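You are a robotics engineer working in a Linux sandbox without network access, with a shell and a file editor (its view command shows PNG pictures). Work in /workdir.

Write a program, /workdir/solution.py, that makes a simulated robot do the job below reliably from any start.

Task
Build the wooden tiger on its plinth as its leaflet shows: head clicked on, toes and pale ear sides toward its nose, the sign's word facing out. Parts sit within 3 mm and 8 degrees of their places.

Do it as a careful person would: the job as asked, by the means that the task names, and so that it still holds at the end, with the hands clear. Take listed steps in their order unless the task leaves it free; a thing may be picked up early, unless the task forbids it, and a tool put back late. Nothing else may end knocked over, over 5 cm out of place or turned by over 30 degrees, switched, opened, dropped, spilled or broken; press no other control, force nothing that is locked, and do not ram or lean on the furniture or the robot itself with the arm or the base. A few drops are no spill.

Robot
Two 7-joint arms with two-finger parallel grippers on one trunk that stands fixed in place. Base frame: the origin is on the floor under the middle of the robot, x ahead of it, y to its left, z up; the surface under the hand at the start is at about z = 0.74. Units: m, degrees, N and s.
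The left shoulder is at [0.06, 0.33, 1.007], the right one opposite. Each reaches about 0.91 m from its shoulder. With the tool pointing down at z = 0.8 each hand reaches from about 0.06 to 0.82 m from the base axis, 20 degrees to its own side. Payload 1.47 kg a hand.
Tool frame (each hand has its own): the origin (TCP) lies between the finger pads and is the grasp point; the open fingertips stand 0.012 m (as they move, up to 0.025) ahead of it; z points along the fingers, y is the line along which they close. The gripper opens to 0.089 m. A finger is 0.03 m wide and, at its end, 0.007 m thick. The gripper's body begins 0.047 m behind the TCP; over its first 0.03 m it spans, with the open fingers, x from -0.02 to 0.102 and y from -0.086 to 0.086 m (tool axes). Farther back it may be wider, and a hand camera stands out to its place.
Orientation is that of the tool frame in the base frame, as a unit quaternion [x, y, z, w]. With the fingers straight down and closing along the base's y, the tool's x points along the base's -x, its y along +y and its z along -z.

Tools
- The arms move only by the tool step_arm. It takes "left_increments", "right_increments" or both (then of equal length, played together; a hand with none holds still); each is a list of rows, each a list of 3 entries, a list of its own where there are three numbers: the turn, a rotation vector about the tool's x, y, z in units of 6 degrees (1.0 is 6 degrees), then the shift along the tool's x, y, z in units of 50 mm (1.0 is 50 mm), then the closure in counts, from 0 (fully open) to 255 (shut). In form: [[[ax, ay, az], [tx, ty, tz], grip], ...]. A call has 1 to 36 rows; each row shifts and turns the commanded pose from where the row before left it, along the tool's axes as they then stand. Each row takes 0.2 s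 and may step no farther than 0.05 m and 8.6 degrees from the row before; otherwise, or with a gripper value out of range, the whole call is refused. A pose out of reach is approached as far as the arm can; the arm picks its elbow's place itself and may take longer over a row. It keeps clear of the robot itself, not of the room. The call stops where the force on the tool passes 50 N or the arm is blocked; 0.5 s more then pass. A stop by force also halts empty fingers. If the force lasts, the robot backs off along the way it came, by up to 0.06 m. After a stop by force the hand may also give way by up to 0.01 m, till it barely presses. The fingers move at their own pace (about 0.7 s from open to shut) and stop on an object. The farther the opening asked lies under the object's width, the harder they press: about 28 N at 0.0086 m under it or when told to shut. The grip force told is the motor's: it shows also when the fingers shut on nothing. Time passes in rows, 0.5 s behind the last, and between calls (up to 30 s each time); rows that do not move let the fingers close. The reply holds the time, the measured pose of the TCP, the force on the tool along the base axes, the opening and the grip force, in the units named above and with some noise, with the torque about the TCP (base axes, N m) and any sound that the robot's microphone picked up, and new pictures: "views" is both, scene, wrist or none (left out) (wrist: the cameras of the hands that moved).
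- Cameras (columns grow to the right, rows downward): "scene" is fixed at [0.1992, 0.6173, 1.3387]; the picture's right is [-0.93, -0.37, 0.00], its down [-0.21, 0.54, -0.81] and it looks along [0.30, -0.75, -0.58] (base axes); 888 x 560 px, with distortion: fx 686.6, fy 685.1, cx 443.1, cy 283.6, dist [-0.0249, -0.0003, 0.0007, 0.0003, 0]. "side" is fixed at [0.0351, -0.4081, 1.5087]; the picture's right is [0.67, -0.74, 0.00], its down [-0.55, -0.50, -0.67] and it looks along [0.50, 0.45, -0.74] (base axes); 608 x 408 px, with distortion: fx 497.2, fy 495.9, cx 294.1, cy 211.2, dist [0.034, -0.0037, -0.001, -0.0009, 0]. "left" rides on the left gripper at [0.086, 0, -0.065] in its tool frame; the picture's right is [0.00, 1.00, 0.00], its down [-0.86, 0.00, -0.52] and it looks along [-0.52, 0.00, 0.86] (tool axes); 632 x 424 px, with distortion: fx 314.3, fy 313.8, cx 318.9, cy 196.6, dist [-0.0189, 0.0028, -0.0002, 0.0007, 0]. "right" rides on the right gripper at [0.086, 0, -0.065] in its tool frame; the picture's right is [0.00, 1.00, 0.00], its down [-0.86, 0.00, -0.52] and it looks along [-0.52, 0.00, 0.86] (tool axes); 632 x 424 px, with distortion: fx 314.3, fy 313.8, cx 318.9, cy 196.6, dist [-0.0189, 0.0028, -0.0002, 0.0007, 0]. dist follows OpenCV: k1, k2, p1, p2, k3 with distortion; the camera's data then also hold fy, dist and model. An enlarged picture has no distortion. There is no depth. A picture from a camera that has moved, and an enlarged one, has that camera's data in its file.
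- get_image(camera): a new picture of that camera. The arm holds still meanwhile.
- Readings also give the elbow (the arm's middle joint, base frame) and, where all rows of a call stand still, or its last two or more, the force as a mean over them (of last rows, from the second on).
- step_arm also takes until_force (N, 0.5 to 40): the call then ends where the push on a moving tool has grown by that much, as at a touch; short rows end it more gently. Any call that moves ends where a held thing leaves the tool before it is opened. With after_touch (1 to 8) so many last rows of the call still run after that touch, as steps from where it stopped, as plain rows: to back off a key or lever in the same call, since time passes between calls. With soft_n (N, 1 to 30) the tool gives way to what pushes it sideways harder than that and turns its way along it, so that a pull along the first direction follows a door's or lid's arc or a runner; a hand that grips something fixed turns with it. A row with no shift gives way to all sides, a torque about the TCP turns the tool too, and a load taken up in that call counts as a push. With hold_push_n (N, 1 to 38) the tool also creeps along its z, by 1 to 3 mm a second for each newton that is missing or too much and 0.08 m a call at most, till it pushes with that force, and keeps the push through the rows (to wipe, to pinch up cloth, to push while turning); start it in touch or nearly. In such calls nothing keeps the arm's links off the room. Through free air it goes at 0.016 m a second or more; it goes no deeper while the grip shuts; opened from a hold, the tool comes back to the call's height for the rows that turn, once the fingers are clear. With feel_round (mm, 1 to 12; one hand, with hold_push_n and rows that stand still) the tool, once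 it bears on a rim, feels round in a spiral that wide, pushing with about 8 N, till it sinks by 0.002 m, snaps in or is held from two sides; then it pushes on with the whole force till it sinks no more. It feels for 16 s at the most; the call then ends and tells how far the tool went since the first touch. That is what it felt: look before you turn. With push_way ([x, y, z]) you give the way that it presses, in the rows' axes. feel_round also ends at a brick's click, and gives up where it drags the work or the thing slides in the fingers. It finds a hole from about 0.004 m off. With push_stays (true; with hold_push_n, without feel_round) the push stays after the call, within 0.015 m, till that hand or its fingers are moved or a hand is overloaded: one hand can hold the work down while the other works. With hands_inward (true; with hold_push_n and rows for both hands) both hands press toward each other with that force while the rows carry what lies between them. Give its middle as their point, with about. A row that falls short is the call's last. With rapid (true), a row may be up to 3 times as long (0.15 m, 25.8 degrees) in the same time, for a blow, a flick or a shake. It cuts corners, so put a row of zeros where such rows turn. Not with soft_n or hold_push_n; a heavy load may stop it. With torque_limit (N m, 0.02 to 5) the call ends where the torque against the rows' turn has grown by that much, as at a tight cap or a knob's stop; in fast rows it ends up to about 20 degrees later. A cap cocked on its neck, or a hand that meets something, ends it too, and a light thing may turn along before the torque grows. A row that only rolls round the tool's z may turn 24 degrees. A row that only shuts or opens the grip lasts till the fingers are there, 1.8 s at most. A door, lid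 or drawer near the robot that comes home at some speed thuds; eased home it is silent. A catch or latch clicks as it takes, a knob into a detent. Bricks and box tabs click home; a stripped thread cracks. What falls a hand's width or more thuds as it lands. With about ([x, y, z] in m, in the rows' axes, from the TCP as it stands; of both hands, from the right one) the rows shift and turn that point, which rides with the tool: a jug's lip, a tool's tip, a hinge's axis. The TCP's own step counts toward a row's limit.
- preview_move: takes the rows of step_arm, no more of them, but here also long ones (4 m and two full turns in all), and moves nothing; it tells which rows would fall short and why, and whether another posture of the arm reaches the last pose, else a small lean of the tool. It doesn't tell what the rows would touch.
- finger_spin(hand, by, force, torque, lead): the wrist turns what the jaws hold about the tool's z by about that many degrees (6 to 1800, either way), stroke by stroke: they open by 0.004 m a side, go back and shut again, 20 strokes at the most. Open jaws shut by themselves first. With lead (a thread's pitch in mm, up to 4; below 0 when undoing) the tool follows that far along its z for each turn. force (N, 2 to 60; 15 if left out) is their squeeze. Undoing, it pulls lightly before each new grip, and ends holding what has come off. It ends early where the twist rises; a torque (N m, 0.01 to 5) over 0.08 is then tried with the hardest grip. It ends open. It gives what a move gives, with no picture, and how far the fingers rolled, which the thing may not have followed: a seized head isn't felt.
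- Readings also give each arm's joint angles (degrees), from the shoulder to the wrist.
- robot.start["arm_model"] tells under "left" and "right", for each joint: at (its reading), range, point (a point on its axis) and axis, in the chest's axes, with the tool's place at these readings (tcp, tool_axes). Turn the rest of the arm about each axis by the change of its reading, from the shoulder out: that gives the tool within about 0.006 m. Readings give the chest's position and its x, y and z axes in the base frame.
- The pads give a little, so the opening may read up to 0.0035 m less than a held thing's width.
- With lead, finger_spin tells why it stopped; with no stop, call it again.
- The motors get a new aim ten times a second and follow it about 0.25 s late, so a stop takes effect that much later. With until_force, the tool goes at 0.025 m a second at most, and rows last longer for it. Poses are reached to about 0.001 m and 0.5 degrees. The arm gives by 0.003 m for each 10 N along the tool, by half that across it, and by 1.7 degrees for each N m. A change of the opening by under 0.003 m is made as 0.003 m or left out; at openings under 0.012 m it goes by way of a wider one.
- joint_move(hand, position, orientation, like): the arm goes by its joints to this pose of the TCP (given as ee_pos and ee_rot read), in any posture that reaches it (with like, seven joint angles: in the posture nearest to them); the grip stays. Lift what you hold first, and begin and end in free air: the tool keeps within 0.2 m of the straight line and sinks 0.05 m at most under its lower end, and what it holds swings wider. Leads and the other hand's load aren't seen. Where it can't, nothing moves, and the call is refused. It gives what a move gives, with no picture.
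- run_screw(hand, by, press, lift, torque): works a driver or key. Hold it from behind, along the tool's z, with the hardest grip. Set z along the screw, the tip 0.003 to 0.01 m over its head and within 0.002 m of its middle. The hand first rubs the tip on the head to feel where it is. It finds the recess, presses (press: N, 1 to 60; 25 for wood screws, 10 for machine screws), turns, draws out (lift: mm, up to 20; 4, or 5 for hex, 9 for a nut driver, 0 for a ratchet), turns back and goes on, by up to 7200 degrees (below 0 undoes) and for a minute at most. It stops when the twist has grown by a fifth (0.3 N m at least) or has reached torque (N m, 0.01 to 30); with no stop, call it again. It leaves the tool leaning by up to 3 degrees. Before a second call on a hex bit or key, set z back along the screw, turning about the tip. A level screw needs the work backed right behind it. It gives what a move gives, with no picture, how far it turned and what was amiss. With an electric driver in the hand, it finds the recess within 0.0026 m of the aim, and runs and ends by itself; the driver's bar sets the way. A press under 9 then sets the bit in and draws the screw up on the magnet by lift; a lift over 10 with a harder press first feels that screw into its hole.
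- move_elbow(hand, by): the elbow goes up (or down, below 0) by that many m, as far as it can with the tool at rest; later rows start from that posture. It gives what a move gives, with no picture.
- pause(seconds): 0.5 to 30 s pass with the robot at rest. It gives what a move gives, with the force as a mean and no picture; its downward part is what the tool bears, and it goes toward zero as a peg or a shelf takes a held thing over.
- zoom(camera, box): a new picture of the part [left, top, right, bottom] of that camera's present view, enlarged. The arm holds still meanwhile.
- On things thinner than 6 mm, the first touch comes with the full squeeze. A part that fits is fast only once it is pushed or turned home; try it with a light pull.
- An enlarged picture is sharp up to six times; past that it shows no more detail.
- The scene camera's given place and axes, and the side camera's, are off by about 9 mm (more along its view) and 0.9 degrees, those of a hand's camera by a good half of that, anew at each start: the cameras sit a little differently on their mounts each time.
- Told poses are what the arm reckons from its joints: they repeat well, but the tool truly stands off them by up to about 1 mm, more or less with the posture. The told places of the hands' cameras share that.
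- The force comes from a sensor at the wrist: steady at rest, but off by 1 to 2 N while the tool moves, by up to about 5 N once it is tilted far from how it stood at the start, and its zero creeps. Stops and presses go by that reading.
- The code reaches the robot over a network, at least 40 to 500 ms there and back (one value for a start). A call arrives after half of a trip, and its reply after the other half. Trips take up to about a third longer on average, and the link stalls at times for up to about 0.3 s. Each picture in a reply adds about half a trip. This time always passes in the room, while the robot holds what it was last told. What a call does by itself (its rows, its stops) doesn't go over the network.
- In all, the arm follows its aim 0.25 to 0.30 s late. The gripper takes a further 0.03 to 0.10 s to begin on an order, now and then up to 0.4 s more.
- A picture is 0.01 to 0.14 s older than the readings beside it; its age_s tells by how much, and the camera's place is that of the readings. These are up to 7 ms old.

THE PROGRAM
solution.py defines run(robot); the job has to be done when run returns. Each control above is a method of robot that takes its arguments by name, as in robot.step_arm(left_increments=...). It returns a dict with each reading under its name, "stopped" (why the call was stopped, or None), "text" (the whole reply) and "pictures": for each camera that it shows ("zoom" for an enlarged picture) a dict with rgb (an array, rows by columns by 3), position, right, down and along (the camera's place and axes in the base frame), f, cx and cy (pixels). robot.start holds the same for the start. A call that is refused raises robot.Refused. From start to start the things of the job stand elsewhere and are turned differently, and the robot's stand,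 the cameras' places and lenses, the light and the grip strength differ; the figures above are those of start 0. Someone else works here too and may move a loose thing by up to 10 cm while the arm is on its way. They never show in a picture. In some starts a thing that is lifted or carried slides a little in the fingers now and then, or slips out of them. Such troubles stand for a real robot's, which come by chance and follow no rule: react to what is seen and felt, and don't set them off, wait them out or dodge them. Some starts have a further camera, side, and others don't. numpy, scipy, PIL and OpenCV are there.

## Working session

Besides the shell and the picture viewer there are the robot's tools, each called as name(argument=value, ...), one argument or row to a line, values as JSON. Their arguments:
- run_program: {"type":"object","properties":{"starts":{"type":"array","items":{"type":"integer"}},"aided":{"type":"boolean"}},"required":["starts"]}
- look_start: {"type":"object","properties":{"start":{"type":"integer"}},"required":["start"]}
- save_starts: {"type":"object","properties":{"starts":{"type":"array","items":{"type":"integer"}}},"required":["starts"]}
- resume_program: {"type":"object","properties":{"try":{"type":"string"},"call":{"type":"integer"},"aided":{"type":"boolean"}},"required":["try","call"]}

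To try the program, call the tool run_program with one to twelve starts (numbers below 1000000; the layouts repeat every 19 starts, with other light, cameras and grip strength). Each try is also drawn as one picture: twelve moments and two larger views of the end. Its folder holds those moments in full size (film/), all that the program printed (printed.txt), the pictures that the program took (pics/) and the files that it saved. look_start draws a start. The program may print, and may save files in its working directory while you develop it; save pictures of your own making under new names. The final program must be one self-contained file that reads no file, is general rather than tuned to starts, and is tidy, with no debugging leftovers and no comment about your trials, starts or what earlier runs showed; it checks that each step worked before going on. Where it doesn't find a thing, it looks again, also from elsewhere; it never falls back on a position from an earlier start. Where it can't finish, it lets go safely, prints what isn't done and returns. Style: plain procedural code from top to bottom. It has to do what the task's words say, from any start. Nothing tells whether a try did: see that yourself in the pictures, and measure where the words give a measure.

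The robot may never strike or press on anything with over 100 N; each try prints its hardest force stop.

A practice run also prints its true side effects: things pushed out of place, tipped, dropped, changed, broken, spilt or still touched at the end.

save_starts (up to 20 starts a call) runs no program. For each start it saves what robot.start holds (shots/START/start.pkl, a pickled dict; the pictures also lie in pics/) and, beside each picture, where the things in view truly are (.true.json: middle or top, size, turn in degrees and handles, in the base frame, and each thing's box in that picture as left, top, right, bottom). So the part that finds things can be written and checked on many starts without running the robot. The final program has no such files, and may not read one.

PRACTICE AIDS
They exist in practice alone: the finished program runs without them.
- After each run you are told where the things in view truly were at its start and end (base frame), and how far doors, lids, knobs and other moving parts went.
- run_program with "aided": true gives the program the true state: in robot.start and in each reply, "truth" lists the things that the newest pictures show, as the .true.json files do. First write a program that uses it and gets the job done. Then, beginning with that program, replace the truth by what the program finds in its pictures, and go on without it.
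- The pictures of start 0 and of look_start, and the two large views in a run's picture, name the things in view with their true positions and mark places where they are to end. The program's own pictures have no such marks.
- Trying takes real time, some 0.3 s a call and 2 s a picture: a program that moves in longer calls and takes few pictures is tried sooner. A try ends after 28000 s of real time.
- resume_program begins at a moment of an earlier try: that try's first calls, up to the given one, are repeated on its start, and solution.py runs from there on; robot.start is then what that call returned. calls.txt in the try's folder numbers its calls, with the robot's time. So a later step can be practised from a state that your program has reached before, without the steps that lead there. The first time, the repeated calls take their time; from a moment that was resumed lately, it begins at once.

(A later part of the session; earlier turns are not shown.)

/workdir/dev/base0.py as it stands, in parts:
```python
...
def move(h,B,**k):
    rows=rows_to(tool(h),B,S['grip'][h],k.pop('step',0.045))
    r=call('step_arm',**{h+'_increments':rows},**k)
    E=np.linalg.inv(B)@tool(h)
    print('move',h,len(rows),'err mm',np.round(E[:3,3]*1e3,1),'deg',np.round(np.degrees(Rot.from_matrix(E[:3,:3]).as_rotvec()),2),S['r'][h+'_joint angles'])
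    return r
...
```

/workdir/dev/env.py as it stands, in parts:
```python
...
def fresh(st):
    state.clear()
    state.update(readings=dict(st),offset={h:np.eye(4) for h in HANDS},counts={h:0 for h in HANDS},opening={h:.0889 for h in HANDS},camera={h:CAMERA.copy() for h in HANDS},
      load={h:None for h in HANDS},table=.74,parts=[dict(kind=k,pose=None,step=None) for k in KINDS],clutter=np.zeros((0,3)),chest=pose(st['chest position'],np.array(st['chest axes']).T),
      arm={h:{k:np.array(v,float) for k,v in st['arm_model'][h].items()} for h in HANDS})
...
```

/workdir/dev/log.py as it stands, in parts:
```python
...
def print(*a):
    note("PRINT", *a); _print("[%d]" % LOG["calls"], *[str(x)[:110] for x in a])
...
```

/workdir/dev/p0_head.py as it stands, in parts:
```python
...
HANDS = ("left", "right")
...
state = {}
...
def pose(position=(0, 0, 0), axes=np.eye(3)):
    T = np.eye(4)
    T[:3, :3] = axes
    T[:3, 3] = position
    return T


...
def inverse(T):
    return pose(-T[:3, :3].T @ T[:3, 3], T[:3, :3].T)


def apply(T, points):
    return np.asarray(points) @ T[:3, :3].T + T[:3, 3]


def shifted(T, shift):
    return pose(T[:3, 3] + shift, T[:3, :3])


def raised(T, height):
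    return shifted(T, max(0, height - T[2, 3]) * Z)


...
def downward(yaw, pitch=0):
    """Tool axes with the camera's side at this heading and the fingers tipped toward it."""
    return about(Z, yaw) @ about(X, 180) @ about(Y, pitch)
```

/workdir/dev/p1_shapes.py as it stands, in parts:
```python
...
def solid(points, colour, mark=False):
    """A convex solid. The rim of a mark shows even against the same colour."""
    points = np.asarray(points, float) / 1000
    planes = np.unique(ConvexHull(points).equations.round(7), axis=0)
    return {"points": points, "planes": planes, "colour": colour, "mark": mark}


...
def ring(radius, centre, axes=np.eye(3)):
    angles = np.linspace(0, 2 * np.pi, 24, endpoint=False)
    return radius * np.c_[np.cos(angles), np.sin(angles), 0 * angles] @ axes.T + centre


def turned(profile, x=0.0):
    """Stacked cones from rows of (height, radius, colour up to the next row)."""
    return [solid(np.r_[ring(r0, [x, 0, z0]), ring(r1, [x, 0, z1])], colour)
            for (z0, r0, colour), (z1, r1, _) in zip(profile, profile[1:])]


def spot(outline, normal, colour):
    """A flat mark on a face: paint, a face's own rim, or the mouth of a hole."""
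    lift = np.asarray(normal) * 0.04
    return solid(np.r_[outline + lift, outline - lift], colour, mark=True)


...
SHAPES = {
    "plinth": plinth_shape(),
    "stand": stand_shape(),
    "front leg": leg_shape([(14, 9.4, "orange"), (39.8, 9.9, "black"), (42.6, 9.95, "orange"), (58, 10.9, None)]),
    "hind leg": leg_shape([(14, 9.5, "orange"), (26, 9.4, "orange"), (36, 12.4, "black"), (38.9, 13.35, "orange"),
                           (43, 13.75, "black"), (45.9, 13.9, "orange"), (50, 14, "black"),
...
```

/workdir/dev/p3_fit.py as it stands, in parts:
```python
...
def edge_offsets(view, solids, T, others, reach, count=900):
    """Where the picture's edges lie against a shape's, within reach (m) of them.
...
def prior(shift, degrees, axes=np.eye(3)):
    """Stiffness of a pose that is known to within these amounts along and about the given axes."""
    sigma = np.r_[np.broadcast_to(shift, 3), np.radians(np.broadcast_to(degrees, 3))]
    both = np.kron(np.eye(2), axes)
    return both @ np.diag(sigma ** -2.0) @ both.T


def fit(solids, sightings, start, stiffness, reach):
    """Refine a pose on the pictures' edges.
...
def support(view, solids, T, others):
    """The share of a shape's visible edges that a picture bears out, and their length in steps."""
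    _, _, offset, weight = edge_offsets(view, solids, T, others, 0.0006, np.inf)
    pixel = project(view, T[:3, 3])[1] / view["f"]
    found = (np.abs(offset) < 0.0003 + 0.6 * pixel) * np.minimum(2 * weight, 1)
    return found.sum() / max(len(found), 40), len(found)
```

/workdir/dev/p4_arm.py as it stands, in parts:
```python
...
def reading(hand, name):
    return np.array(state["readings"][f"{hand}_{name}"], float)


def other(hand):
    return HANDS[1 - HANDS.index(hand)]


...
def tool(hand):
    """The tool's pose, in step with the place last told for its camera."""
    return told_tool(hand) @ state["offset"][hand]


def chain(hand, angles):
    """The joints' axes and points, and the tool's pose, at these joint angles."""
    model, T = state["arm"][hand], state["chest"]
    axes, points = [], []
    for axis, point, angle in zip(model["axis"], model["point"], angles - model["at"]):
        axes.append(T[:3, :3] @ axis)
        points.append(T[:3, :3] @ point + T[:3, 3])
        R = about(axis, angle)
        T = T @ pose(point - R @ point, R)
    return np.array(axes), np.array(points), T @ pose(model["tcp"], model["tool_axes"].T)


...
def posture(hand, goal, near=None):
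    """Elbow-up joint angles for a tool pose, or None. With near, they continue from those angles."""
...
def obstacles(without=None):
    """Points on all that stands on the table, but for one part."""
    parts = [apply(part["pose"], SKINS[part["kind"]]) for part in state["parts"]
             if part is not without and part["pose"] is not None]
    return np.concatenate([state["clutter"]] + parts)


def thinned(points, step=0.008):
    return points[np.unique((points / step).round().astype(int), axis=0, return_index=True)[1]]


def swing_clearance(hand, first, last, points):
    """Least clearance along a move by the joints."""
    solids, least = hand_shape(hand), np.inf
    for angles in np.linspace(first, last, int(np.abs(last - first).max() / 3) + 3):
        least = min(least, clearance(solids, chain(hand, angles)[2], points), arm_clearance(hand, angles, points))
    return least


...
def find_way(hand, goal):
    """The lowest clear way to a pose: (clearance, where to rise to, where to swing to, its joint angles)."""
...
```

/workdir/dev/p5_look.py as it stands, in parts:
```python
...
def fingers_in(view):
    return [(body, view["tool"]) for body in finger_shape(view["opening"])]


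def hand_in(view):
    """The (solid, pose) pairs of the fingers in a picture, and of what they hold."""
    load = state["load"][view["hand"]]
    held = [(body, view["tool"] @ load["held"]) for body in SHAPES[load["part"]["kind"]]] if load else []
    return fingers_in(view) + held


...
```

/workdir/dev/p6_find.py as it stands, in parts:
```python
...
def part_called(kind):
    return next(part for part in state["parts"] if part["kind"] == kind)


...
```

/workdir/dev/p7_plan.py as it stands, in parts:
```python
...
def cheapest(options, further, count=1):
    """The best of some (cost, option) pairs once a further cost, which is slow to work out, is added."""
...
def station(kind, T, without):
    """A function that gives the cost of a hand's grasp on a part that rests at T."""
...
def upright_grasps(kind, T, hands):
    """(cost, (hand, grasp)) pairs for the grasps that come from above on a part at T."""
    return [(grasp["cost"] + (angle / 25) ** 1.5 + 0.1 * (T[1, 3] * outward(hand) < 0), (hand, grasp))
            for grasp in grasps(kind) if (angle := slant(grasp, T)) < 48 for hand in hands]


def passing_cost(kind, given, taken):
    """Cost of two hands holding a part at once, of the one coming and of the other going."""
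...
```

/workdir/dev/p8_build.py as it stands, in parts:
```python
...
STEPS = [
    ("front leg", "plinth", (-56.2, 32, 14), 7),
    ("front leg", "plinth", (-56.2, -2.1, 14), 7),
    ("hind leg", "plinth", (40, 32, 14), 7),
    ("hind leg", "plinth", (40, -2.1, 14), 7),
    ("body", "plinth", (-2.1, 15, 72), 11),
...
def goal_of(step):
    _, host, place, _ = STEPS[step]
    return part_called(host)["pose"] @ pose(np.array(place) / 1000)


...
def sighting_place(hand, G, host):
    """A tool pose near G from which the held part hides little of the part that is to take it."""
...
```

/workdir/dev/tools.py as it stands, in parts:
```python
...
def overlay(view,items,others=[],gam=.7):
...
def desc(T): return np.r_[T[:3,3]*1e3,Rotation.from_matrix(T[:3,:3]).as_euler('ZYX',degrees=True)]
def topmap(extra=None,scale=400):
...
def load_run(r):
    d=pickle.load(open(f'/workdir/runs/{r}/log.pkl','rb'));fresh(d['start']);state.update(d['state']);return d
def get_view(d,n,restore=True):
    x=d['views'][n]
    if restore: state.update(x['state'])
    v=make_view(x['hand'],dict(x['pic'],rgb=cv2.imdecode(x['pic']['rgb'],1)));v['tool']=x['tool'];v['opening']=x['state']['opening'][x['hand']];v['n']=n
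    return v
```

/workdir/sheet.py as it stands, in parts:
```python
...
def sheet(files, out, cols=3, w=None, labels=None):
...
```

View /workdir/runs/009_start10/film.png

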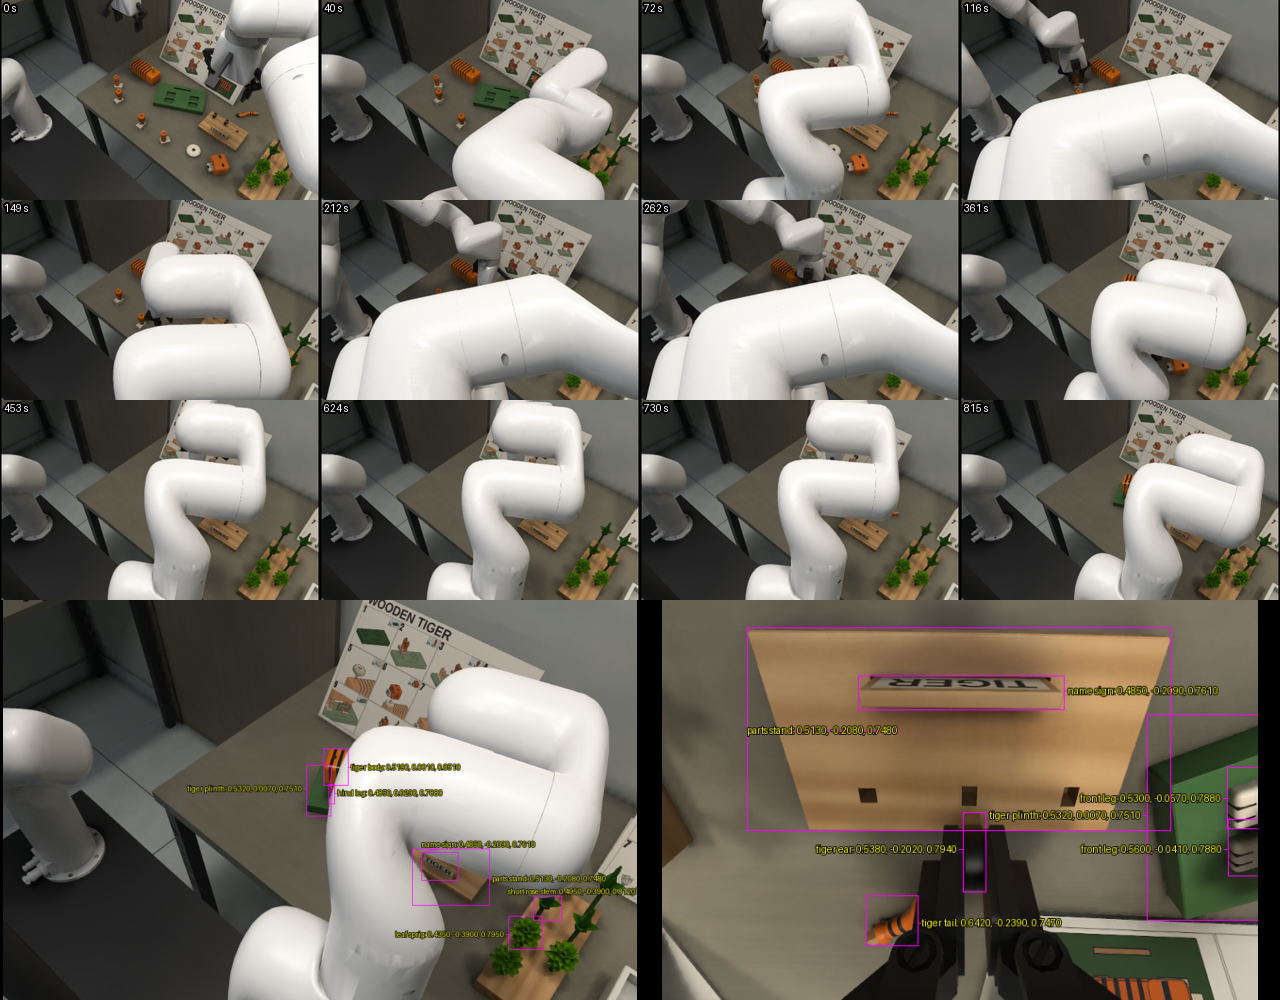

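```bash
cd /workdir && cut -c1-230 runs/009_start10/log.txt | grep -v identify | sed -n '171,230p'; echo ------; cut -c1-200 runs/009_start0/log.txt | sed -n '15,90p'
```

```text
[501 741s] MOUNTED 6 head (0.5 -0.2 -0.6)(-0.2 -0.2 -0.2)
[503 746s] take left ear (0 0 44) slant 1 cost 0.2
[508 756s]   refit ear [92] (0.8 0.7 0.4)(0.2 0.1 -0.3) 1.00 245
[511 760s]   refit ear [92, 93] (-0.4 -0.1 0.6)(-0.3 0.4 -0.0) 0.91 261
[513 764s]   gap 8.0 of 7.8
[517 774s]   in hand [94] (0.0 0.2 1.6)(0.6 0.6 0.5) 0.98 203
[518 774s]   refit head [95] (-0.0 -2.7 1.3)(-0.3 0.0 0.2) 0.99 660
[522 778s]   in hand [96] (-0.2 0.0 0.3)(0.0 0.4 -0.2) 0.98 204
[523 778s]   refit head [97, 95] (0.2 0.0 0.1)(-0.1 -0.0 0.0) 0.99 661
[523 778s] push ear home (525.7 -44.8 960.0)
[528 788s]     l {'until_f': 4} rel (0.2 -0.7 1.3) F (-0.2 -0.2 0.9) (0.04 0.03 -0.01) gap 0.008 TOUCH 
[529 790s]     l {'hold_pu': 8} rel (0.5 -0.8 1.2) F (-1.4 0.8 7.7) (0.14 0.02 -0.02) gap 0.008  
[530 791s]   pushed ear (-0.1 -0.7 1.2)(-0.3 -0.6 0.2)
[533 794s]   refit ear [98] (0.0 -0.2 0.2)(0.3 0.1 0.7) 0.94 242
[533 794s] MOUNTED 7 ear (-1.1 0.3 1.4)(-0.5 0.3 0.9)
[535 799s] take right ear (0 0 44) slant 0 cost 0.2
[539 807s]   refit ear [99] (-0.4 4.3 0.1)(0.7 0.1 0.3) 0.99 247
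[542 811s]   refit ear [99, 100] (0.0 -0.1 -0.1)(0.7 0.1 1.1) 0.81 230
[544 814s]   gap 8.0 of 7.8
[545 815s]   tight way right 4
[545 815s] PRINT the right arm has no clear way.
------
[50 121s] take left front leg (6 0 64) slant 0 cost 0.0
[54 128s]   refit front leg [23] (-0.1 0.4 0.4)(-0.0 -0.1 0.2) 0.89 722
[57 133s]   refit front leg [23, 24] (0.2 0.3 1.0)(-0.3 0.1 -0.2) 0.90 663
[59 136s]   gap 20.7 of 21.6
[62 142s] STOP joint_move stopped (left hand): the held thing left the tool; the commanded pose is now the measured one
[62 142s] PRINT the front leg slipped out of the fingers.
[64 144s]   refit plinth [25] (-1.0 0.0 0.5)(-0.4 0.3 0.1) 0.99 1086
[68 152s]   refit stand [26] (-1.0 -1.0 1.0)(-0.2 0.3 0.0) 0.90 590
[70 154s]   refit front leg [27] (0.5 1.9 0.2)(-0.3 0.0 -0.2) 0.96 561
[72 157s]   refit hind leg [28] (0.3 1.4 -0.1)(-0.1 0.2 -0.2) 0.97 840
[73 157s]   refit hind leg [29] (0.3 1.2 -0.2)(-0.3 0.0 0.1) 0.97 863
[75 160s]   refit body [30] (-0.0 1.4 -0.7)(-0.4 0.2 -0.0) 0.91 1190
[77 163s]   refit ruff [31] (0.9 -0.2 0.4)(-0.2 -0.0 -0.1) 0.86 685
[78 163s]   refit head [32] (0.5 1.8 0.0)(-0.1 0.1 -0.2) 0.99 739
[80 166s]   refit ear [33] (-2.1 1.2 -0.4)(2.1 0.7 0.9) 0.99 140
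[82 168s]   refit ear [34] (-2.2 1.2 -0.4)(2.0 0.8 1.2) 0.99 139
[83 168s]   refit tail [35] (-0.8 -0.4 0.2)(0.8 0.8 -0.3) 0.98 433
[85 173s]   refit sign [36] (-0.1 -0.7 -0.4)(-1.2 -0.7 0.3) 0.90 269
[107 216s] identify front leg [45] 48 (489 -43 751) yaw 51 0.92 718 rival front leg 0.75 657 OK
[107 216s] take right front leg (6 -0 64) slant 0 cost 0.0
[110 234s]   refit front leg [46] (0.4 0.0 0.1)(-0.0 -0.1 -0.2) 0.96 742
[113 240s]   refit front leg [46, 47] (0.1 -0.2 -0.3)(0.0 0.1 0.0) 0.90 640
[115 243s]   gap 21.3 of 21.6
[120 253s]   in hand [48] (0.1 0.1 0.7)(-0.1 -0.3 0.3) 0.75 632
[121 253s]   refit plinth [49] (0.4 1.2 -0.4)(0.3 -0.6 -0.2) 0.93 846
[125 257s]   in hand [50] (0.1 0.0 -0.1)(0.0 0.1 0.0) 0.80 642
[126 257s]   refit plinth [51, 49] (0.1 -0.0 0.1)(0.1 -0.0 0.0) 0.94 847
[126 257s] push front leg home (602.0 40.3 817.1)
[131 267s]     r {'until_f': 4} rel (0.1 0.3 0.1) F (0.5 -0.4 1.0) (0.03 -0.02 0.03) gap 0.0213 TOUCH 
[132 270s]     r {'hold_pu': 8} rel (0.2 0.4 -0.1) F (-1.4 -1.7 7.1) (-0.09 -0.02 0.05) gap 0.0213  
[133 271s]   pushed front leg (0.3 0.3 0.0)(0.2 0.0 -0.1)
[136 274s]   refit front leg [52] (0.2 0.1 0.0)(-0.3 -0.0 0.2) 0.86 620
[136 274s] MOUNTED 0 front leg (-0.6 -0.4 0.0)(0.0 -0.0 0.1)
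[136 274s] PRINT there is no way to take up the front leg.
[138 283s]   refit plinth [53] (0.8 -0.0 0.4)(0.7 -0.7 -0.2) 0.86 798
[140 287s]   refit stand [54] (0.3 0.4 -0.9)(-0.0 0.3 0.0) 0.94 923
[142 290s]   refit front leg [55] (1.5 0.3 -0.1)(-0.0 -0.4 -0.5) 0.92 580
[144 294s]   refit hind leg [56] (0.4 -0.0 -0.0)(-0.0 -0.0 -0.0) 0.97 842
[145 294s]   refit hind leg [57] (0.2 0.1 -0.0)(-0.0 -0.0 -0.0) 0.98 864
[147 298s]   refit body [58] (0.1 -0.0 -0.2)(-0.1 0.1 0.0) 0.91 1204
[149 301s]   refit ruff [59] (-0.0 0.1 0.3)(-0.1 -0.0 0.3) 0.85 693
[150 301s]   refit head [60] (-0.0 0.1 0.1)(-0.0 0.0 0.0) 0.99 742
[152 304s]   refit ear [61] (0.2 0.2 -0.1)(0.4 0.2 -0.4) 0.82 177
[154 306s]   refit ear [62] (0.0 0.3 -0.1)(0.5 0.3 -0.7) 0.89 159
[155 306s]   refit tail [63] (0.1 -0.0 0.2)(0.2 0.0 -0.1) 0.98 429
[157 310s]   refit sign [64] (-0.1 -0.2 -0.3)(0.1 -0.7 -0.4) 0.76 605
[157 310s] PRINT there is no way to take up the front leg.
```

```bash
cd /workdir && cut -c1-180 runs/009_start6/log.txt | grep -v identify | grep -E "push|MOUNT|take|until_f|hold_pu|gap|in hand" | head -75
```

```text
[50 114s] take left front leg (6 0 64) slant 0 cost 0.0
[57 124s]   gap 21.3 of 21.6
[62 131s]   in hand [25] (-0.2 0.1 0.3)(-0.1 0.2 0.1) 0.90 601
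[66 134s]   in hand [27] (0.2 0.0 -0.2)(0.0 -0.1 0.0) 0.88 610
[67 134s] push front leg home (438.1 69.6 818.2)
[72 142s]     l {'until_f': 4} rel (-0.0 0.3 6.8) F (-0.2 0.1 0.2) (0.05 -0.01 0.00) gap 0.0213 TOUCH 
[77 147s]     l {'until_f': 4} rel (0.6 -0.6 7.8) F (0.2 0.3 -0.1) (-0.01 0.02 0.00) gap 0.0213 TOUCH 
[82 153s]     l {'until_f': 4} rel (-0.6 0.2 6.9) F (0.3 0.2 0.5) (0.04 -0.01 0.00) gap 0.0213 TOUCH 
[84 158s]     l {'until_f': 4} rel (0.2 0.9 0.1) F (0.1 0.1 0.0) (0.00 0.01 0.01) gap 0.0213 TOUCH 
[85 161s]     l {'hold_pu': 8} rel (0.6 0.4 -0.1) F (-1.6 2.4 7.8) (0.09 0.11 0.00) gap 0.0213  
[86 162s]   pushed front leg (0.4 0.7 -0.1)(-0.2 -0.3 -0.1)
[89 165s] MOUNTED 0 front leg (-0.1 0.2 0.2)(-0.2 0.1 0.1)
[91 172s] take right front leg (6 0 64) slant 0 cost 0.0
[100 189s]   gap 21.3 of 21.6
[105 197s]   in hand [32] (-0.5 0.0 -0.7)(-0.1 0.2 0.0) 0.86 616
[110 202s]   in hand [34] (0.0 0.0 -0.0)(-0.0 0.0 -0.0) 0.88 608
[111 202s] push front leg home (438.5 36.5 815.9)
[113 208s]     r {'until_f': 4} rel (0.4 0.1 -0.2) F (-0.3 -0.1 0.6) (0.00 -0.04 0.00) gap 0.0213 TOUCH 
[114 211s]     r {'hold_pu': 8} rel (0.6 0.3 -0.4) F (-2.9 -2.8 8.2) (-0.11 0.09 -0.02) gap 0.0213  
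[115 212s]   pushed front leg (0.4 0.1 -0.3)(0.0 -0.2 -0.3)
[118 215s] MOUNTED 1 front leg (0.4 0.2 -0.3)(0.4 -0.1 -0.4)
[120 223s] take left hind leg (6 0 61) slant 0 cost 0.0
[128 234s]   gap 27.7 of 28.0
[131 238s]   in hand [39] (0.1 0.2 0.3)(-0.3 0.2 0.1) 0.91 859
[136 242s]   in hand [41] (0.0 0.0 0.0)(-0.0 0.0 0.0) 0.90 858
[137 242s] push hind leg home (533.8 70.0 814.4)
[142 251s]     l {'until_f': 4} rel (0.2 0.0 1.1) F (0.2 -0.1 0.9) (0.02 0.00 0.01) gap 0.0277 TOUCH 
[143 253s]     l {'hold_pu': 8} rel (0.7 -0.2 1.0) F (-1.8 0.4 7.2) (0.01 0.04 -0.01) gap 0.0277  
[144 254s]   pushed hind leg (0.5 -0.3 1.0)(-0.1 -0.0 -0.1)
[147 258s] MOUNTED 2 hind leg (0.2 -0.2 0.3)(0.2 -0.2 0.1)
[149 262s] take right hind leg (6 0 61) slant 0 cost 0.0
[158 275s]   gap 27.7 of 28.0
[163 283s]   in hand [46] (-0.4 -0.0 -0.5)(0.2 -0.0 0.1) 0.90 946
[168 289s]   in hand [48] (0.0 -0.0 -0.0)(0.0 -0.0 0.0) 0.88 947
[169 289s] push hind leg home (534.4 34.7 814.4)
[171 296s]     r {'until_f': 4} rel (0.7 -0.1 -0.1) F (0.1 0.1 0.2) (0.02 0.01 0.00) gap 0.0277 TOUCH 
[172 299s]     r {'hold_pu': 8} rel (1.2 0.3 -0.3) F (-1.5 -1.6 7.0) (0.00 0.14 -0.02) gap 0.0277  
[173 300s]   pushed hind leg (1.1 0.3 -0.3)(0.1 -0.2 -0.0)
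[176 303s] MOUNTED 3 hind leg (0.7 -0.1 -0.3)(0.5 0.0 -0.1)
[178 308s] take left body (-0 0 44) slant 0 cost 0.0
[186 322s]   gap 56.0 of 56.0
[190 329s]   in hand [53] (0.1 0.0 0.0)(-0.4 -0.0 -0.1) 0.89 1012
[195 333s]   in hand [55] (-0.0 0.1 0.0)(-0.0 0.0 -0.1) 0.89 1012
[196 333s] push body home (487.5 54.5 855.7)
[200 343s]     l {'until_f': 4} rel (0.3 -0.5 -0.0) F (0.3 -0.4 -1.0) (0.11 0.03 0.01) gap 0.056 TOUCH 
[201 345s]     l {'hold_pu': 8} rel (1.0 -0.8 -0.3) F (-0.9 1.4 6.0) (0.25 0.05 0.02) gap 0.056  
[202 346s]   pushed body (0.8 -0.5 -0.3)(0.5 -0.2 0.2)
[205 350s] MOUNTED 4 body (0.2 -1.1 -0.5)(0.6 -0.2 0.2)
[205 350s] take left ruff (-0 0 26) slant 0 cost 0.4
[215 364s]   gap 47.6 of 48.8
[219 369s]   in hand [60] (0.4 0.2 0.3)(0.1 0.1 -0.8) 0.80 717
[223 372s]   in hand [62] (0.1 0.0 -0.0)(-0.1 0.1 -0.5) 0.84 723
[224 372s] push ruff home (440.1 53.2 889.3)
[226 382s]     l {'until_f': 4} rel (0.2 -0.5 1.4) F (0.2 0.2 0.8) (0.02 0.04 0.01) gap 0.0476 TOUCH 
[227 385s]     l {'hold_pu': 8} rel (0.7 -0.8 1.0) F (-1.0 0.4 7.3) (0.09 0.15 -0.01) gap 0.0476  
[228 386s]   pushed ruff (0.6 -0.5 1.0)(-0.3 -0.2 0.0)
[231 389s] MOUNTED 5 ruff (0.6 -0.4 1.4)(-0.1 0.1 2.4)
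[231 389s] take left head (-0 0 38) slant 0 cost 0.0
[239 402s]   gap 56.0 of 56.0
[242 408s]   in hand [67] (-0.2 0.1 -0.1)(-0.0 -0.3 -0.0) 0.95 597
[246 412s]   in hand [69] (0.0 0.0 -0.0)(-0.0 0.0 -0.0) 0.94 598
[247 412s] push head home (439.3 52.9 915.9)
[252 420s]     l {'until_f': 4} rel (-0.9 -0.5 9.7) F (0.0 0.3 0.8) (0.04 0.01 0.01) gap 0.056 TOUCH 
[257 426s]     l {'until_f': 4} rel (0.9 0.1 11.3) F (-0.6 0.0 0.3) (0.06 0.04 0.01) gap 0.056 TOUCH 
[262 434s]     l {'until_f': 4} rel (-0.5 -0.2 9.7) F (0.4 0.2 0.5) (0.05 0.05 0.00) gap 0.056 TOUCH 
[267 440s]     l {'until_f': 4} rel (0.6 0.3 11.4) F (-0.5 0.0 0.4) (0.01 0.02 0.01) gap 0.056 TOUCH 
[272 448s]     l {'until_f': 4} rel (-0.7 -0.7 9.6) F (0.3 0.4 0.7) (0.05 0.04 0.01) gap 0.056 TOUCH 
[277 455s]     l {'until_f': 4} rel (-0.3 0.7 9.4) F (0.6 -0.4 0.5) (0.00 0.03 0.02) gap 0.056 TOUCH 
[282 462s]     l {'until_f': 4} rel (0.7 -0.4 10.8) F (-0.4 0.2 0.2) (0.03 0.08 0.02) gap 0.056 TOUCH 
[287 469s]     l {'until_f': 4} rel (0.4 0.3 9.9) F (-0.7 -0.1 1.1) (0.02 0.06 0.00) gap 0.056 TOUCH 
[292 476s]     l {'until_f': 4} rel (0.9 0.8 9.8) F (0.1 -0.4 0.9) (0.00 0.03 0.01) gap 0.056 TOUCH 
[297 483s]     l {'until_f': 4} rel (0.4 0.8 9.7) F (0.2 0.2 0.9) (0.02 0.03 0.01) gap 0.056 TOUCH 
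[302 490s]     l {'until_f': 4} rel (-0.9 0.7 9.6) F (0.2 -0.2 0.8) (0.07 0.00 0.01) gap 0.056 TOUCH 
[304 494s]     l {'until_f': 4} rel (-0.5 0.9 10.1) F (0.2 0.0 1.0) (0.00 0.05 0.01) gap 0.056 TOUCH 
[309 502s]     l {'until_f': 4} rel (-1.6 0.6 9.5) F (0.0 0.3 1.1) (0.03 0.01 0.01) gap 0.056 TOUCH 
```

```bash
cd /workdir && export OMP_NUM_THREADS=1 OPENBLAS_NUM_THREADS=1 && tail -3 runs/009_start10/calls.txt | cut -c1-300; cat > dev/t1.py <<'E'
exec(open('/workdir/dev/env.py').read())
d=load_run('009_start0')
leg=[p for p in state['parts'] if p['kind']=='front leg' and p['step'] is None][0]
print(desc(leg['pose']))
kind,T=leg['kind'],leg['pose'];goal=goal_of(1)
at_rest,at_goal=station(kind,T,leg),station(kind,goal,leg)
for hand in HANDS:
    t=time.time()
    G=cheapest(upright_grasps(kind,T,[hand]),lambda o:at_rest(*o),40)
    print(hand,len(G),time.time()-t)
    for c,(h,g) in G[:40:5]: print('  %.1f'%c,g['tool'][:3,3]*1e3,g['tool'][:3,2],g['width'])
    K=cheapest(upright_grasps(kind,goal,[other(hand)]),lambda o:at_goal(*o),40)
    print(' takers',len(K))
    for c,(h,g) in K[:40:5]: print('  %.1f'%c,g['tool'][:3,3]*1e3,g['tool'][:3,2],g['tool'][:3,1],g['width'])
    print([round(passing_cost(kind,a[1][1],b[1][1]),1) for a in G[::8] for b in K[::8]])
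E
python dev/t1.py
```

```text
543 812.2 s step_arm
544 813.5 s step_arm
545 815.1 s step_arm
[463.99 -20.77 751.75  50.98   0.04  91.58]
left 40 3.602297306060791
  0.4 [ 6.   16.96 51.57] [ 0.   -1.    0.03] 0.0216
  0.9 [ 6.   16.78 43.61] [ 0.   -1.    0.02] 0.0216
  1.0 [ 6.   20.65 59.52] [ 0.   -1.    0.02] 0.0216
  1.6 [ 6.   16.96 51.6 ] [ 0.   -1.    0.02] 0.0216
  2.1 [ 6.   16.76 43.57] [ 0.   -1.    0.03] 0.0216
  2.3 [ 6.   20.26 43.48] [ 0.   -1.    0.03] 0.0216
  2.7 [ 6.   21.73 48.69] [ 0.   -0.87  0.5 ] 0.0216
  3.0 [11.3  19.77 52.  ] [-0.26 -0.97 -0.  ] 0.0216
 takers 40
  0.1 [ 6.    0.   63.97] [ 0. -0. -1.] [-0.97 -0.26  0.  ] 0.0216
  0.1 [ 6.    0.   63.97] [ 0. -0. -1.] [0.97 0.26 0.  ] 0.0216
  0.4 [ 6.    0.   68.97] [ 0. -0. -1.] [1. 0. 0.] 0.0216
  0.5 [ 6.   -0.   72.47] [ 0.  0. -1.] [ 0.97 -0.26  0.  ] 0.0216
  0.6 [ 6.    3.1  63.56] [ 0.   -0.26 -0.97] [1. 0. 0.] 0.0216
  0.6 [10.   -6.93 63.97] [ 0. -0. -1.] [0.87 0.5  0.  ] 0.0216
  0.7 [ 3.93 -7.73 63.97] [ 0.  0. -1.] [-0.97  0.26  0.  ] 0.0216
  0.7 [ 0.34 -5.66 63.97] [ 0.  0. -1.] [-0.71  0.71  0.  ] 0.0216
[inf, inf, inf, inf, inf, inf, inf, inf, inf, inf, inf, inf, inf, inf, inf, inf, inf, inf, inf, inf, inf, inf, inf, inf, inf]
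right 40 0.4107942581176758
  0.3 [ 6.   16.96 51.57] [ 0.   -1.    0.03] 0.0216
  0.4 [ 6.   20.46 51.48] [ 0.   -1.    0.03] 0.0216
  0.8 [ 6.   16.78 43.61] [ 0.   -1.    0.02] 0.0216
  0.8 [ 6.   17.15 59.6 ] [ 0.   -1.    0.02] 0.0216
  0.9 [ 6.   20.65 59.52] [ 0.   -1.    0.02] 0.0216
  1.1 [ 6.   19.77 57.3 ] [ 0.   -0.97 -0.26] 0.0216
  1.5 [ 6.   16.96 51.6 ] [ 0.   -1.    0.02] 0.0216
  1.7 [ 6.   20.46 51.52] [ 0.   -1.    0.02] 0.0216
 takers 40
  0.0 [ 6.   -0.   63.97] [ 0.  0. -1.] [-0.97  0.26  0.  ] 0.0216
  0.0 [ 6.   -0.   63.97] [ 0.  0. -1.] [ 0.97 -0.26  0.  ] 0.0216
  0.2 [ 6.    0.   68.97] [ 0. -0. -1.] [1. 0. 0.] 0.0216
  0.4 [ 6.    0.   72.47] [ 0. -0. -1.] [0.97 0.26 0.  ] 0.0216
  0.4 [ 6.   -3.1  63.56] [ 0.    0.26 -0.97] [1. 0. 0.] 0.0216
  0.5 [ 6.    3.1  63.56] [ 0.   -0.26 -0.97] [1. 0. 0.] 0.0216
  0.5 [ 6.   -8.   63.97] [ 0. -0. -1.] [-1.  0.  0.] 0.0216
  0.5 [ 8.07 -7.73 63.97] [ 0. -0. -1.] [0.97 0.26 0.  ] 0.0216
[inf, inf, inf, inf, inf, inf, inf, inf, inf, inf, inf, inf, inf, inf, inf, inf, inf, inf, inf, inf, inf, inf, inf, inf, inf]
```

```bash
cd /workdir && export OMP_NUM_THREADS=1 OPENBLAS_NUM_THREADS=1 && cat > dev/t1.py <<'E'
exec(open('/workdir/dev/env.py').read())
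d=load_run('009_start10')
print(len(d['views']))
vl=[v for v in d['views'] if v['hand']=='left'][-1];vr=d['views'][-1]
state['lens']={h:get_view(d,[i for i,v in enumerate(d['views'][:2]) if v['hand']==h][0],False) for h in HANDS}
def put(hand,T):
    state['readings'][hand+'_ee_pos']=T[:3,3];state['readings'][hand+'_ee_rot']=Rotation.from_matrix(T[:3,:3]).as_quat();state['readings'][hand+'_joint angles']=posture(hand,T)
put('left',pose((0.25, 0.5, 1.15), downward(45)))
L=state['load']['right']
put('right',shifted(vr['tool'],-.015*Z))
print(desc(tool('right')),reading('right','joint angles'))
G=shifted(goal_of(8),.031*Z)@inverse(L['held'])
S=sighting_place('right',G,part_called('head'));print(desc(G),desc(S),posture('right',S))
print(find_way('right',S)[0])
now=reading('right','joint angles');end=posture('right',S);pts=thinned(obstacles())
for h in np.arange(.82,1.2,.03):
    up,over=raised(tool('right'),h),raised(S,h)
    a,b=posture('right',up,now),posture('right',over,end)
    print('%.2f'%h,a,b,a is not None and b is not None and swing_clearance('right',a,b,pts))
im=topmap();cv2.imwrite('/workdir/pics/a.png',im[...,::-1])
E
python dev/t1.py
```

```text
101
[ 538.7  -200.92  772.33 -178.4     0.04  178.91] [ -13.85   25.7    28.81  122.26  -18.95   36.2  -153.62]
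[ 552.83  -31.17  989.31   27.63    0.03 -179.9 ] [ 552.83  -31.17 1029.31   27.63    0.03 -179.9 ] [31.18 20.05 -0.   80.78  0.11 79.19  3.55]
0.021864441379911774
0.82 [ -13.75   19.08   29.39  121.79  -12.31   41.81 -158.12] [31.18 20.05 -0.   80.78  0.11 79.19  3.55] 0.007840393273313637
0.85 [ -13.69   15.37   29.54  120.66   -9.     45.94 -160.37] [31.18 20.05 -0.   80.78  0.11 79.19  3.55] 0.011573166225110731
0.88 [ -13.71   12.13   29.64  119.     -6.39   50.29 -162.14] [31.18 20.05 -0.   80.78  0.11 79.19  3.55] 0.014217081783684552
0.91 [ -13.85    9.38   29.76  116.82   -4.39   54.79 -163.49] [31.18 20.05 -0.   80.78  0.11 79.19  3.55] 0.01850896336717811
0.94 [ -14.1     7.13   29.92  114.13   -2.9    59.4  -164.49] [31.18 20.05 -0.   80.78  0.11 79.19  3.55] 0.023791970144091075
0.97 [ -14.36    5.4    30.05  110.94   -1.83   64.08 -165.21] [31.18 20.05 -0.   80.78  0.11 79.19  3.55] 0.026939277784261216
1.00 [ -14.46    4.19   30.04  107.25   -1.12   68.82 -165.67] [31.18 20.05 -0.   80.78  0.11 79.19  3.55] 0.030584230185239834
1.03 [ -14.53    3.52   30.07  103.03   -0.74   73.62 -165.89] [31.18 20.05 -0.   80.66  0.11 79.31  3.55] 0.03644602310309301
1.06 [ -14.53    3.41   30.16   98.24   -0.68   78.49 -165.87] [31.18 20.62 -0.   74.93  0.1  84.46  3.56] 0.04
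1.09 [ -14.39    3.9    30.31   92.82   -0.93   83.49 -165.63] [31.18 21.96 -0.   68.02  0.1  90.04  3.56] 0.04
1.12 [ -13.97    5.04   30.48   86.66   -1.51   88.66 -165.14] [31.17 24.38 -0.   59.33  0.1  96.3   3.57] 0.04
1.15 [ -13.06    6.92   30.61   79.55   -2.48   94.13 -164.41] [ 31.17  28.85  -0.    47.08   0.11 104.08   3.59] 0.04
1.18 [ -11.45    9.71   30.68   71.14   -3.97  100.09 -163.43] None False
```

```bash
cd /workdir && export OMP_NUM_THREADS=1 OPENBLAS_NUM_THREADS=1 && cat > dev/t1.py <<'E'
exec(open('/workdir/dev/env.py').read())
ims=[]
for r,ns in (('009_start10',(59,60,64)),('009_start6',(59,62,64))):
    d=load_run(r)
    for n in ns:
        v=get_view(d,n)
        E=[e for e in d['events'] if e[1]=='ruff' and e[3][-1]==n]
        if E: T=E[-1][5][0]
        else: T=v['tool']@d['views'][n+1]['state']['load'][v['hand']]['held']
        ims.append(overlay(v,[(SHAPES['ruff'],T)],fingers_in(v)))
sheet(ims,'/workdir/pics/a.png',3,520)
print(state['arm']['left']['range'],state['arm']['right']['range'])
E
python dev/t1.py
```

```text
[[-175.  175.]
 [-116.  118.]
 [-175.  175.]
 [  -3.  181.]
 [-175.  175.]
 [ -95.  178.]
 [-175.  175.]] [[-175.  175.]
 [-116.  118.]
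 [-175.  175.]
 [  -3.  181.]
 [-175.  175.]
 [ -95.  178.]
 [-175.  175.]]
```

View /workdir/pics/a.png

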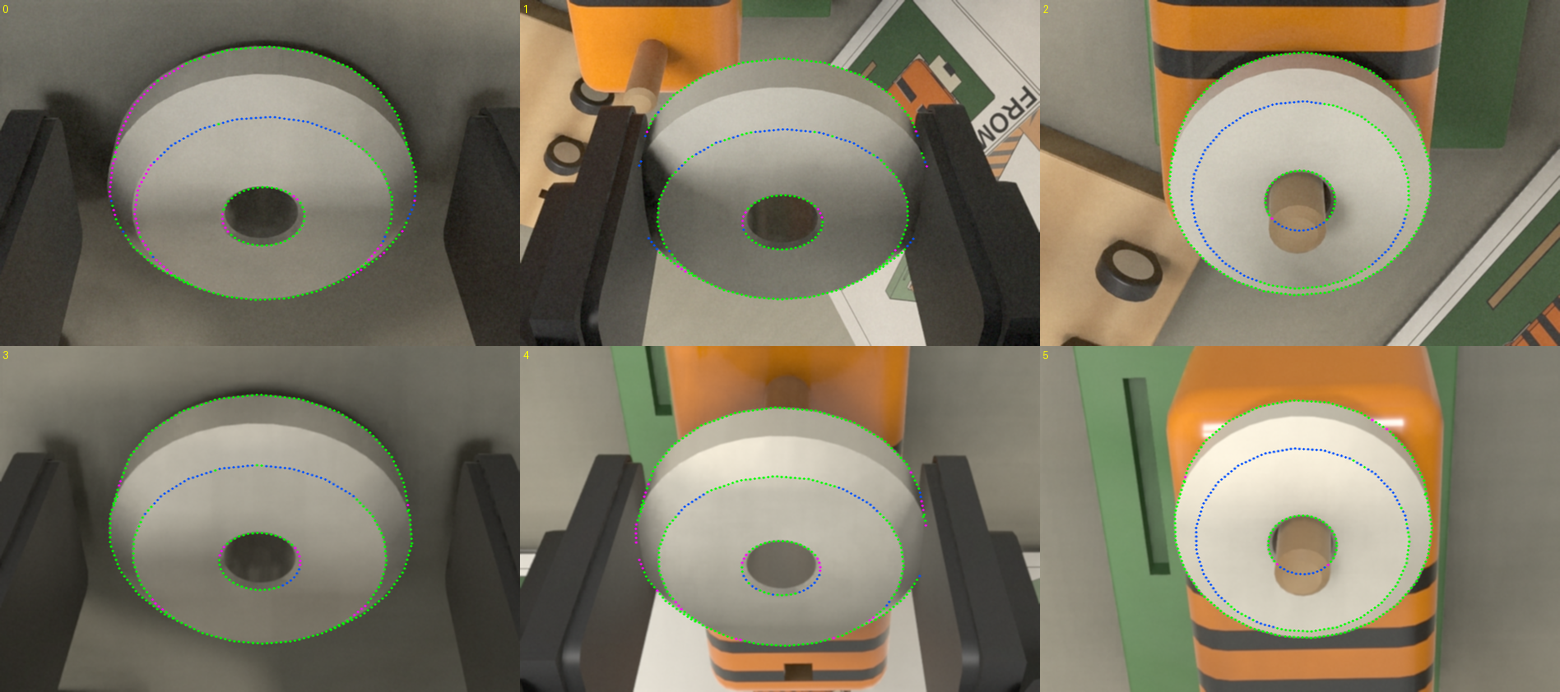

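```bash
cd /workdir && export OMP_NUM_THREADS=1 OPENBLAS_NUM_THREADS=1 && cat > dev/t1.py <<'E'
exec(open('/workdir/dev/env.py').read())
data=[]
for r in ('009_start10','009_start6'):
    d=load_run(r)
    for n in (58,59,60,62,64):
        v=get_view(d,n)
        E=[e for e in d['events'] if e[1]=='ruff' and e[3][-1]==n]
        if E: T=E[-1][5][0]
        else: T=v['tool']@d['views'][n+1]['state']['load'][v['hand']]['held']
        oth=fingers_in(v)
        if n==64: oth+= [(b,part_called('body')['pose']) for b in SHAPES['body']]
        data.append((v,T,oth,dict(state['camera'])))
def shape(p):
    r,c,h,rt,H,b=p
    solids = turned([(0, rt, "white"), (h, r, "white"), (H-c, r, "white"), (H, rt, None)])
    solids[2]['mark']=True
    solids+=[spot(ring(b, [0, 0, H]), Z, "bore")]
    return solids
def res(p,refit_=True):
    out=[];S=shape(p)
    for v,T,oth,cam in data:
        state['camera']=cam
        T=fit(S,[(v,np.eye(4),oth)],T,prior(.003,(1,1,1)),.0015)
        pl,w,off,wt=edge_offsets(v,S,T,oth,.0008)
        out.append((wt*np.exp(-(off/.0002)**2)).sum()/len(wt))
    return np.array(out)
p=np.array([24.4,3.8,3.8,19.9,14.8,6.4]);best=res(p).mean();print(best)
for step in (.6,.3,.15):
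  for it in range(2):
    for k in (1,2,3,4,5):
        for s in (1,-1):
            while True:
                q=p.copy();q[k]+=s*step*(.5 if k==5 else 1);m=res(q).mean()
                if m>best: p,best=q,m
                else: break
  print(p,best,flush=True)
print(res(p))
E
time python dev/t1.py
```

```text
0.7673026940993586
[24.4  3.8  3.8 19.9 14.8  6.4] 0.7673026940993586
[24.4   4.1   3.8  19.9  14.8   6.55] 0.8068511188352894
[24.4   4.1   3.8  19.9  14.8   6.48] 0.8101968747623867
[0.82 0.85 0.79 0.81 0.89 0.8  0.85 0.67 0.74 0.88]
real	0m14.669s
user	0m14.546s
sys	0m0.108s
```

```bash
cd /workdir && cat > solution.py <<'E'
import numpy as np
def run(robot):
    z0=robot.start["left_ee_pos"][2]
    for k in range(12):
        r=robot.step_arm(left_increments=[[[0,0,0],[0,0,0.02],255],[[0,0,0],[0,0,0],255],[[0,0,0],[0,0,0],255]])
        print(k,round((r["left_ee_pos"][2]-z0)*1e3,1),r["left_ft_force"],r["left_grip_force"],[l for l in r["text"].split("\n") if "heard" in l],[k for k in r if "heard" in k or "sound" in k])
E
```

```text
(no output)
```

resume_program(
  try="009_start6",
  call=252,
)

```text
start 6: the program ran to its end; ended at 437 s after 12 calls; force stops 0; side effects: wt head is still touched; picture: runs/010_start6/film.png
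truly, at the start (base frame, m): tiger plinth middle [0.488, 0.037, 0.751], turned 0.0 degrees; front leg middle [0.276, 0.328, 0.774], turned 129.0 degrees; front leg middle [0.405, 0.335, 0.774], turned 162.0 degrees; hind leg middle [0.461, 0.212, 0.774], turned -39.0 degrees; hind leg middle [0.284, 0.262, 0.774], turned 14.0 degrees; tiger body middle [0.579, 0.337, 0.779], turned -170.0 degrees; neck ruff middle [0.33, 0.118, 0.747], turned -30.0 degrees; tiger ear middle [0.525, -0.123, 0.763], turned -77.0 degrees; tiger ear middle [0.536, -0.172, 0.763], turned -77.0 degrees; tiger tail middle [0.34, -0.009, 0.748], turned -151.0 degrees; name sign middle [0.486, -0.189, 0.761], turned -77.0 degrees; tiger head middle [0.346, -0.228, 0.763], turned 146.0 degrees; parts stand middle [0.513, -0.182, 0.748], turned -77.0 degrees; long rose stem middle [0.505, -0.338, 0.832], turned -90.0 degrees; short rose stem middle [0.445, -0.34, 0.812], turned -90.0 degrees; leaf sprig middle [0.385, -0.34, 0.795], turned -90.0 degrees
truly, at the end (base frame, m): tiger plinth middle [0.488, 0.037, 0.751], turned 0.0 degrees; front leg middle [0.433, 0.035, 0.788], turned 0.0 degrees; front leg middle [0.433, 0.069, 0.788], turned 0.0 degrees; hind leg middle [0.53, 0.069, 0.788], turned 0.0 degrees; hind leg middle [0.53, 0.035, 0.788], turned 0.0 degrees; tiger body middle [0.489, 0.051, 0.851], turned 1.0 degrees; neck ruff middle [0.442, 0.05, 0.871], turned -32.0 degrees; tiger ear middle [0.525, -0.123, 0.763], turned -77.0 degrees; tiger ear middle [0.536, -0.172, 0.763], turned -77.0 degrees; tiger tail middle [0.34, -0.009, 0.748], turned -151.0 degrees; name sign middle [0.486, -0.189, 0.761], turned -77.0 degrees; tiger head middle [0.434, 0.051, 0.907], turned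 0.0 degrees; tiger leaflet middle [0.72, 0.021, 0.873], turned -91.0 degrees; parts stand middle [0.513, -0.182, 0.748], turned -77.0 degrees; leaf sprig middle [0.385, -0.4, 0.795], turned -90.0 degrees; leaf sprig middle [0.325, -0.34, 0.795], turned -90.0 degrees
truly, parts that move: light switch rocker turns from -7 (shut) to 7 (open) degrees: 7 at the start, 7 to 7 on the way, 7 at the end
0 0.1 [0.0, 0.3, 2.6] 27.9 [] []
1 -0.3 [-0.4, 0.5, 3.8] 27.7 [] []
2 -0.4 [-0.6, 0.6, 4.3] 28.2 [] []
3 -1.1 [-1.1, 0.8, 5.5] 27.9 [] []
4 -1.6 [-0.4, 0.1, 6.5] 28.2 [] []
5 -3.4 [-0.5, 0.5, 4.8] 27.8 [] []
6 -3.5 [-0.7, 0.8, 6.2] 27.8 [] []
7 -3.9 [-1.4, 1.0, 7.6] 27.8 [] []
8 -4.3 [-0.3, 0.7, 8.8] 27.8 [] []
9 -4.6 [-2.3, 1.8, 10.5] 27.9 [] []
10 -4.7 [-2.1, 1.5, 10.6] 28.1 [] []
11 -4.7 [-2.4, 1.6, 12.2] 28.0 [] []
```

```bash
cd /workdir && cat > solution.py <<'E'
import numpy as np
def run(robot):
    z0=robot.start["left_ee_pos"][2]
    for k in range(16):
        r=robot.step_arm(left_increments=[[[0,0,0],[0,0,0.03 if k else 0.2],255],[[0,0,0],[0,0,0],255],[[0,0,0],[0,0,0],255]])
        print(round((r["left_ee_pos"][2]-z0)*1e3,1),r["left_ft_force"][2],[l for l in r["text"].split("\n") if "heard" in l],[(k,r[k]) for k in r if "heard" in k or "sound" in k])
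        if r["left_ft_force"][2]>36: break
E
```

```text
(no output)
```

resume_program(
  try="009_start6",
  call=252,
)

```text
start 6: the program ran to its end; ended at 443 s after 16 calls; force stops 0; side effects: wt head is still touched; picture: runs/011_start6/film.png
truly, at the start (base frame, m): tiger plinth middle [0.488, 0.037, 0.751], turned 0.0 degrees; front leg middle [0.276, 0.328, 0.774], turned 129.0 degrees; front leg middle [0.405, 0.335, 0.774], turned 162.0 degrees; hind leg middle [0.461, 0.212, 0.774], turned -39.0 degrees; hind leg middle [0.284, 0.262, 0.774], turned 14.0 degrees; tiger body middle [0.579, 0.337, 0.779], turned -170.0 degrees; neck ruff middle [0.33, 0.118, 0.747], turned -30.0 degrees; tiger ear middle [0.525, -0.123, 0.763], turned -77.0 degrees; tiger ear middle [0.536, -0.172, 0.763], turned -77.0 degrees; tiger tail middle [0.34, -0.009, 0.748], turned -151.0 degrees; name sign middle [0.486, -0.189, 0.761], turned -77.0 degrees; tiger head middle [0.346, -0.228, 0.763], turned 146.0 degrees; parts stand middle [0.513, -0.182, 0.748], turned -77.0 degrees; long rose stem middle [0.505, -0.338, 0.832], turned -90.0 degrees; short rose stem middle [0.445, -0.34, 0.812], turned -90.0 degrees; leaf sprig middle [0.385, -0.34, 0.795], turned -90.0 degrees
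truly, at the end (base frame, m): tiger plinth middle [0.489, 0.037, 0.751], turned 0.0 degrees; front leg middle [0.434, 0.034, 0.788], turned 0.0 degrees; front leg middle [0.434, 0.068, 0.788], turned 0.0 degrees; hind leg middle [0.53, 0.068, 0.788], turned 0.0 degrees; hind leg middle [0.53, 0.034, 0.788], turned 0.0 degrees; tiger body middle [0.49, 0.05, 0.851], turned 0.0 degrees; neck ruff middle [0.443, 0.05, 0.871], turned -32.0 degrees; tiger ear middle [0.525, -0.123, 0.763], turned -77.0 degrees; tiger ear middle [0.536, -0.172, 0.763], turned -77.0 degrees; tiger tail middle [0.34, -0.009, 0.748], turned -151.0 degrees; name sign middle [0.486, -0.189, 0.761], turned -77.0 degrees; tiger head middle [0.435, 0.05, 0.902], turned 0.0 degrees; tiger leaflet middle [0.72, 0.021, 0.873], turned -91.0 degrees; parts stand middle [0.513, -0.182, 0.748], turned -77.0 degrees; leaf sprig middle [0.385, -0.4, 0.795], turned -90.0 degrees; leaf sprig middle [0.325, -0.34, 0.795], turned -90.0 degrees
-4.1 9.2 [] []
-4.5 11.0 [] []
-5.0 13.3 [] []
-5.4 15.1 [] []
-5.4 16.2 [] []
-9.9 13.0 ['heard: snap'] [('heard', 'snap')]
-9.8 15.9 [] []
-9.9 16.7 [] []
-10.1 20.0 [] []
-10.9 20.5 [] []
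-12.4 20.5 [] []
-14.2 19.8 [] []
-15.8 19.9 [] []
-16.5 20.0 [] []
-17.7 20.1 [] []
-19.1 20.0 [] []
```

```bash
cd /workdir && export OMP_NUM_THREADS=1 OPENBLAS_NUM_THREADS=1 && cat > dev/t1.py <<'E'
exec(open('/workdir/dev/env.py').read())
ims=[]
S=list(SHAPES['plinth'])
for k,_,pl,_ in STEPS[:4]: S+=[solid(b['points']*1000+pl,b['colour'],b['mark']) for b in SHAPES[k]]
for r in ('009_start10','009_start6'):
    d=load_run(r)
    V=[get_view(d,n) for n in (54,56)]
    E=[e for e in d['events'] if e[1]=='plinth' and e[3][0]==56][0];T=E[5][0]
    P=np.array([-.002,.015,.08])
    for vs in ([V[0]],[V[1]],V):
        U=fit(S,[(v,np.eye(4),hand_in(v)) for v in vs],T,prior((.006,.006,.001),(.5,.5,25)),.003)
        print(r,(apply(U,P)-apply(T,P))*1e3,desc(U)[3:]-desc(T)[3:],support(vs[-1],S,U,hand_in(vs[-1])))
    ims+=[overlay(v,[(S,U)],hand_in(v)) for v in V]
sheet(ims,'/workdir/pics/a.png',2,640)
E
time python dev/t1.py
```

```text
009_start10 [-0.45  0.52 -0.13] [-0.12  0.25 -0.13] (np.float64(0.9428865545373797), 600)
009_start10 [-1.11  0.36  0.11] [ 0.55  0.04 -0.04] (np.float64(0.8018254393650965), 267)
009_start10 [-0.49  0.58 -0.19] [-0.14  0.29 -0.16] (np.float64(0.8218771978466415), 270)
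009_start6 [-0.23 -0.76 -0.  ] [-0.31  0.02  0.14] (np.float64(0.800396335195783), 335)
009_start6 [-0.22 -0.48 -0.04] [-0.19 -0.04  0.19] (np.float64(0.795896253051949), 336)
009_start6 [-0.21 -0.54 -0.06] [-0.2  -0.02  0.15] (np.float64(0.8017573312607775), 336)
real	0m2.221s
user	0m1.944s
sys	0m0.143s
```

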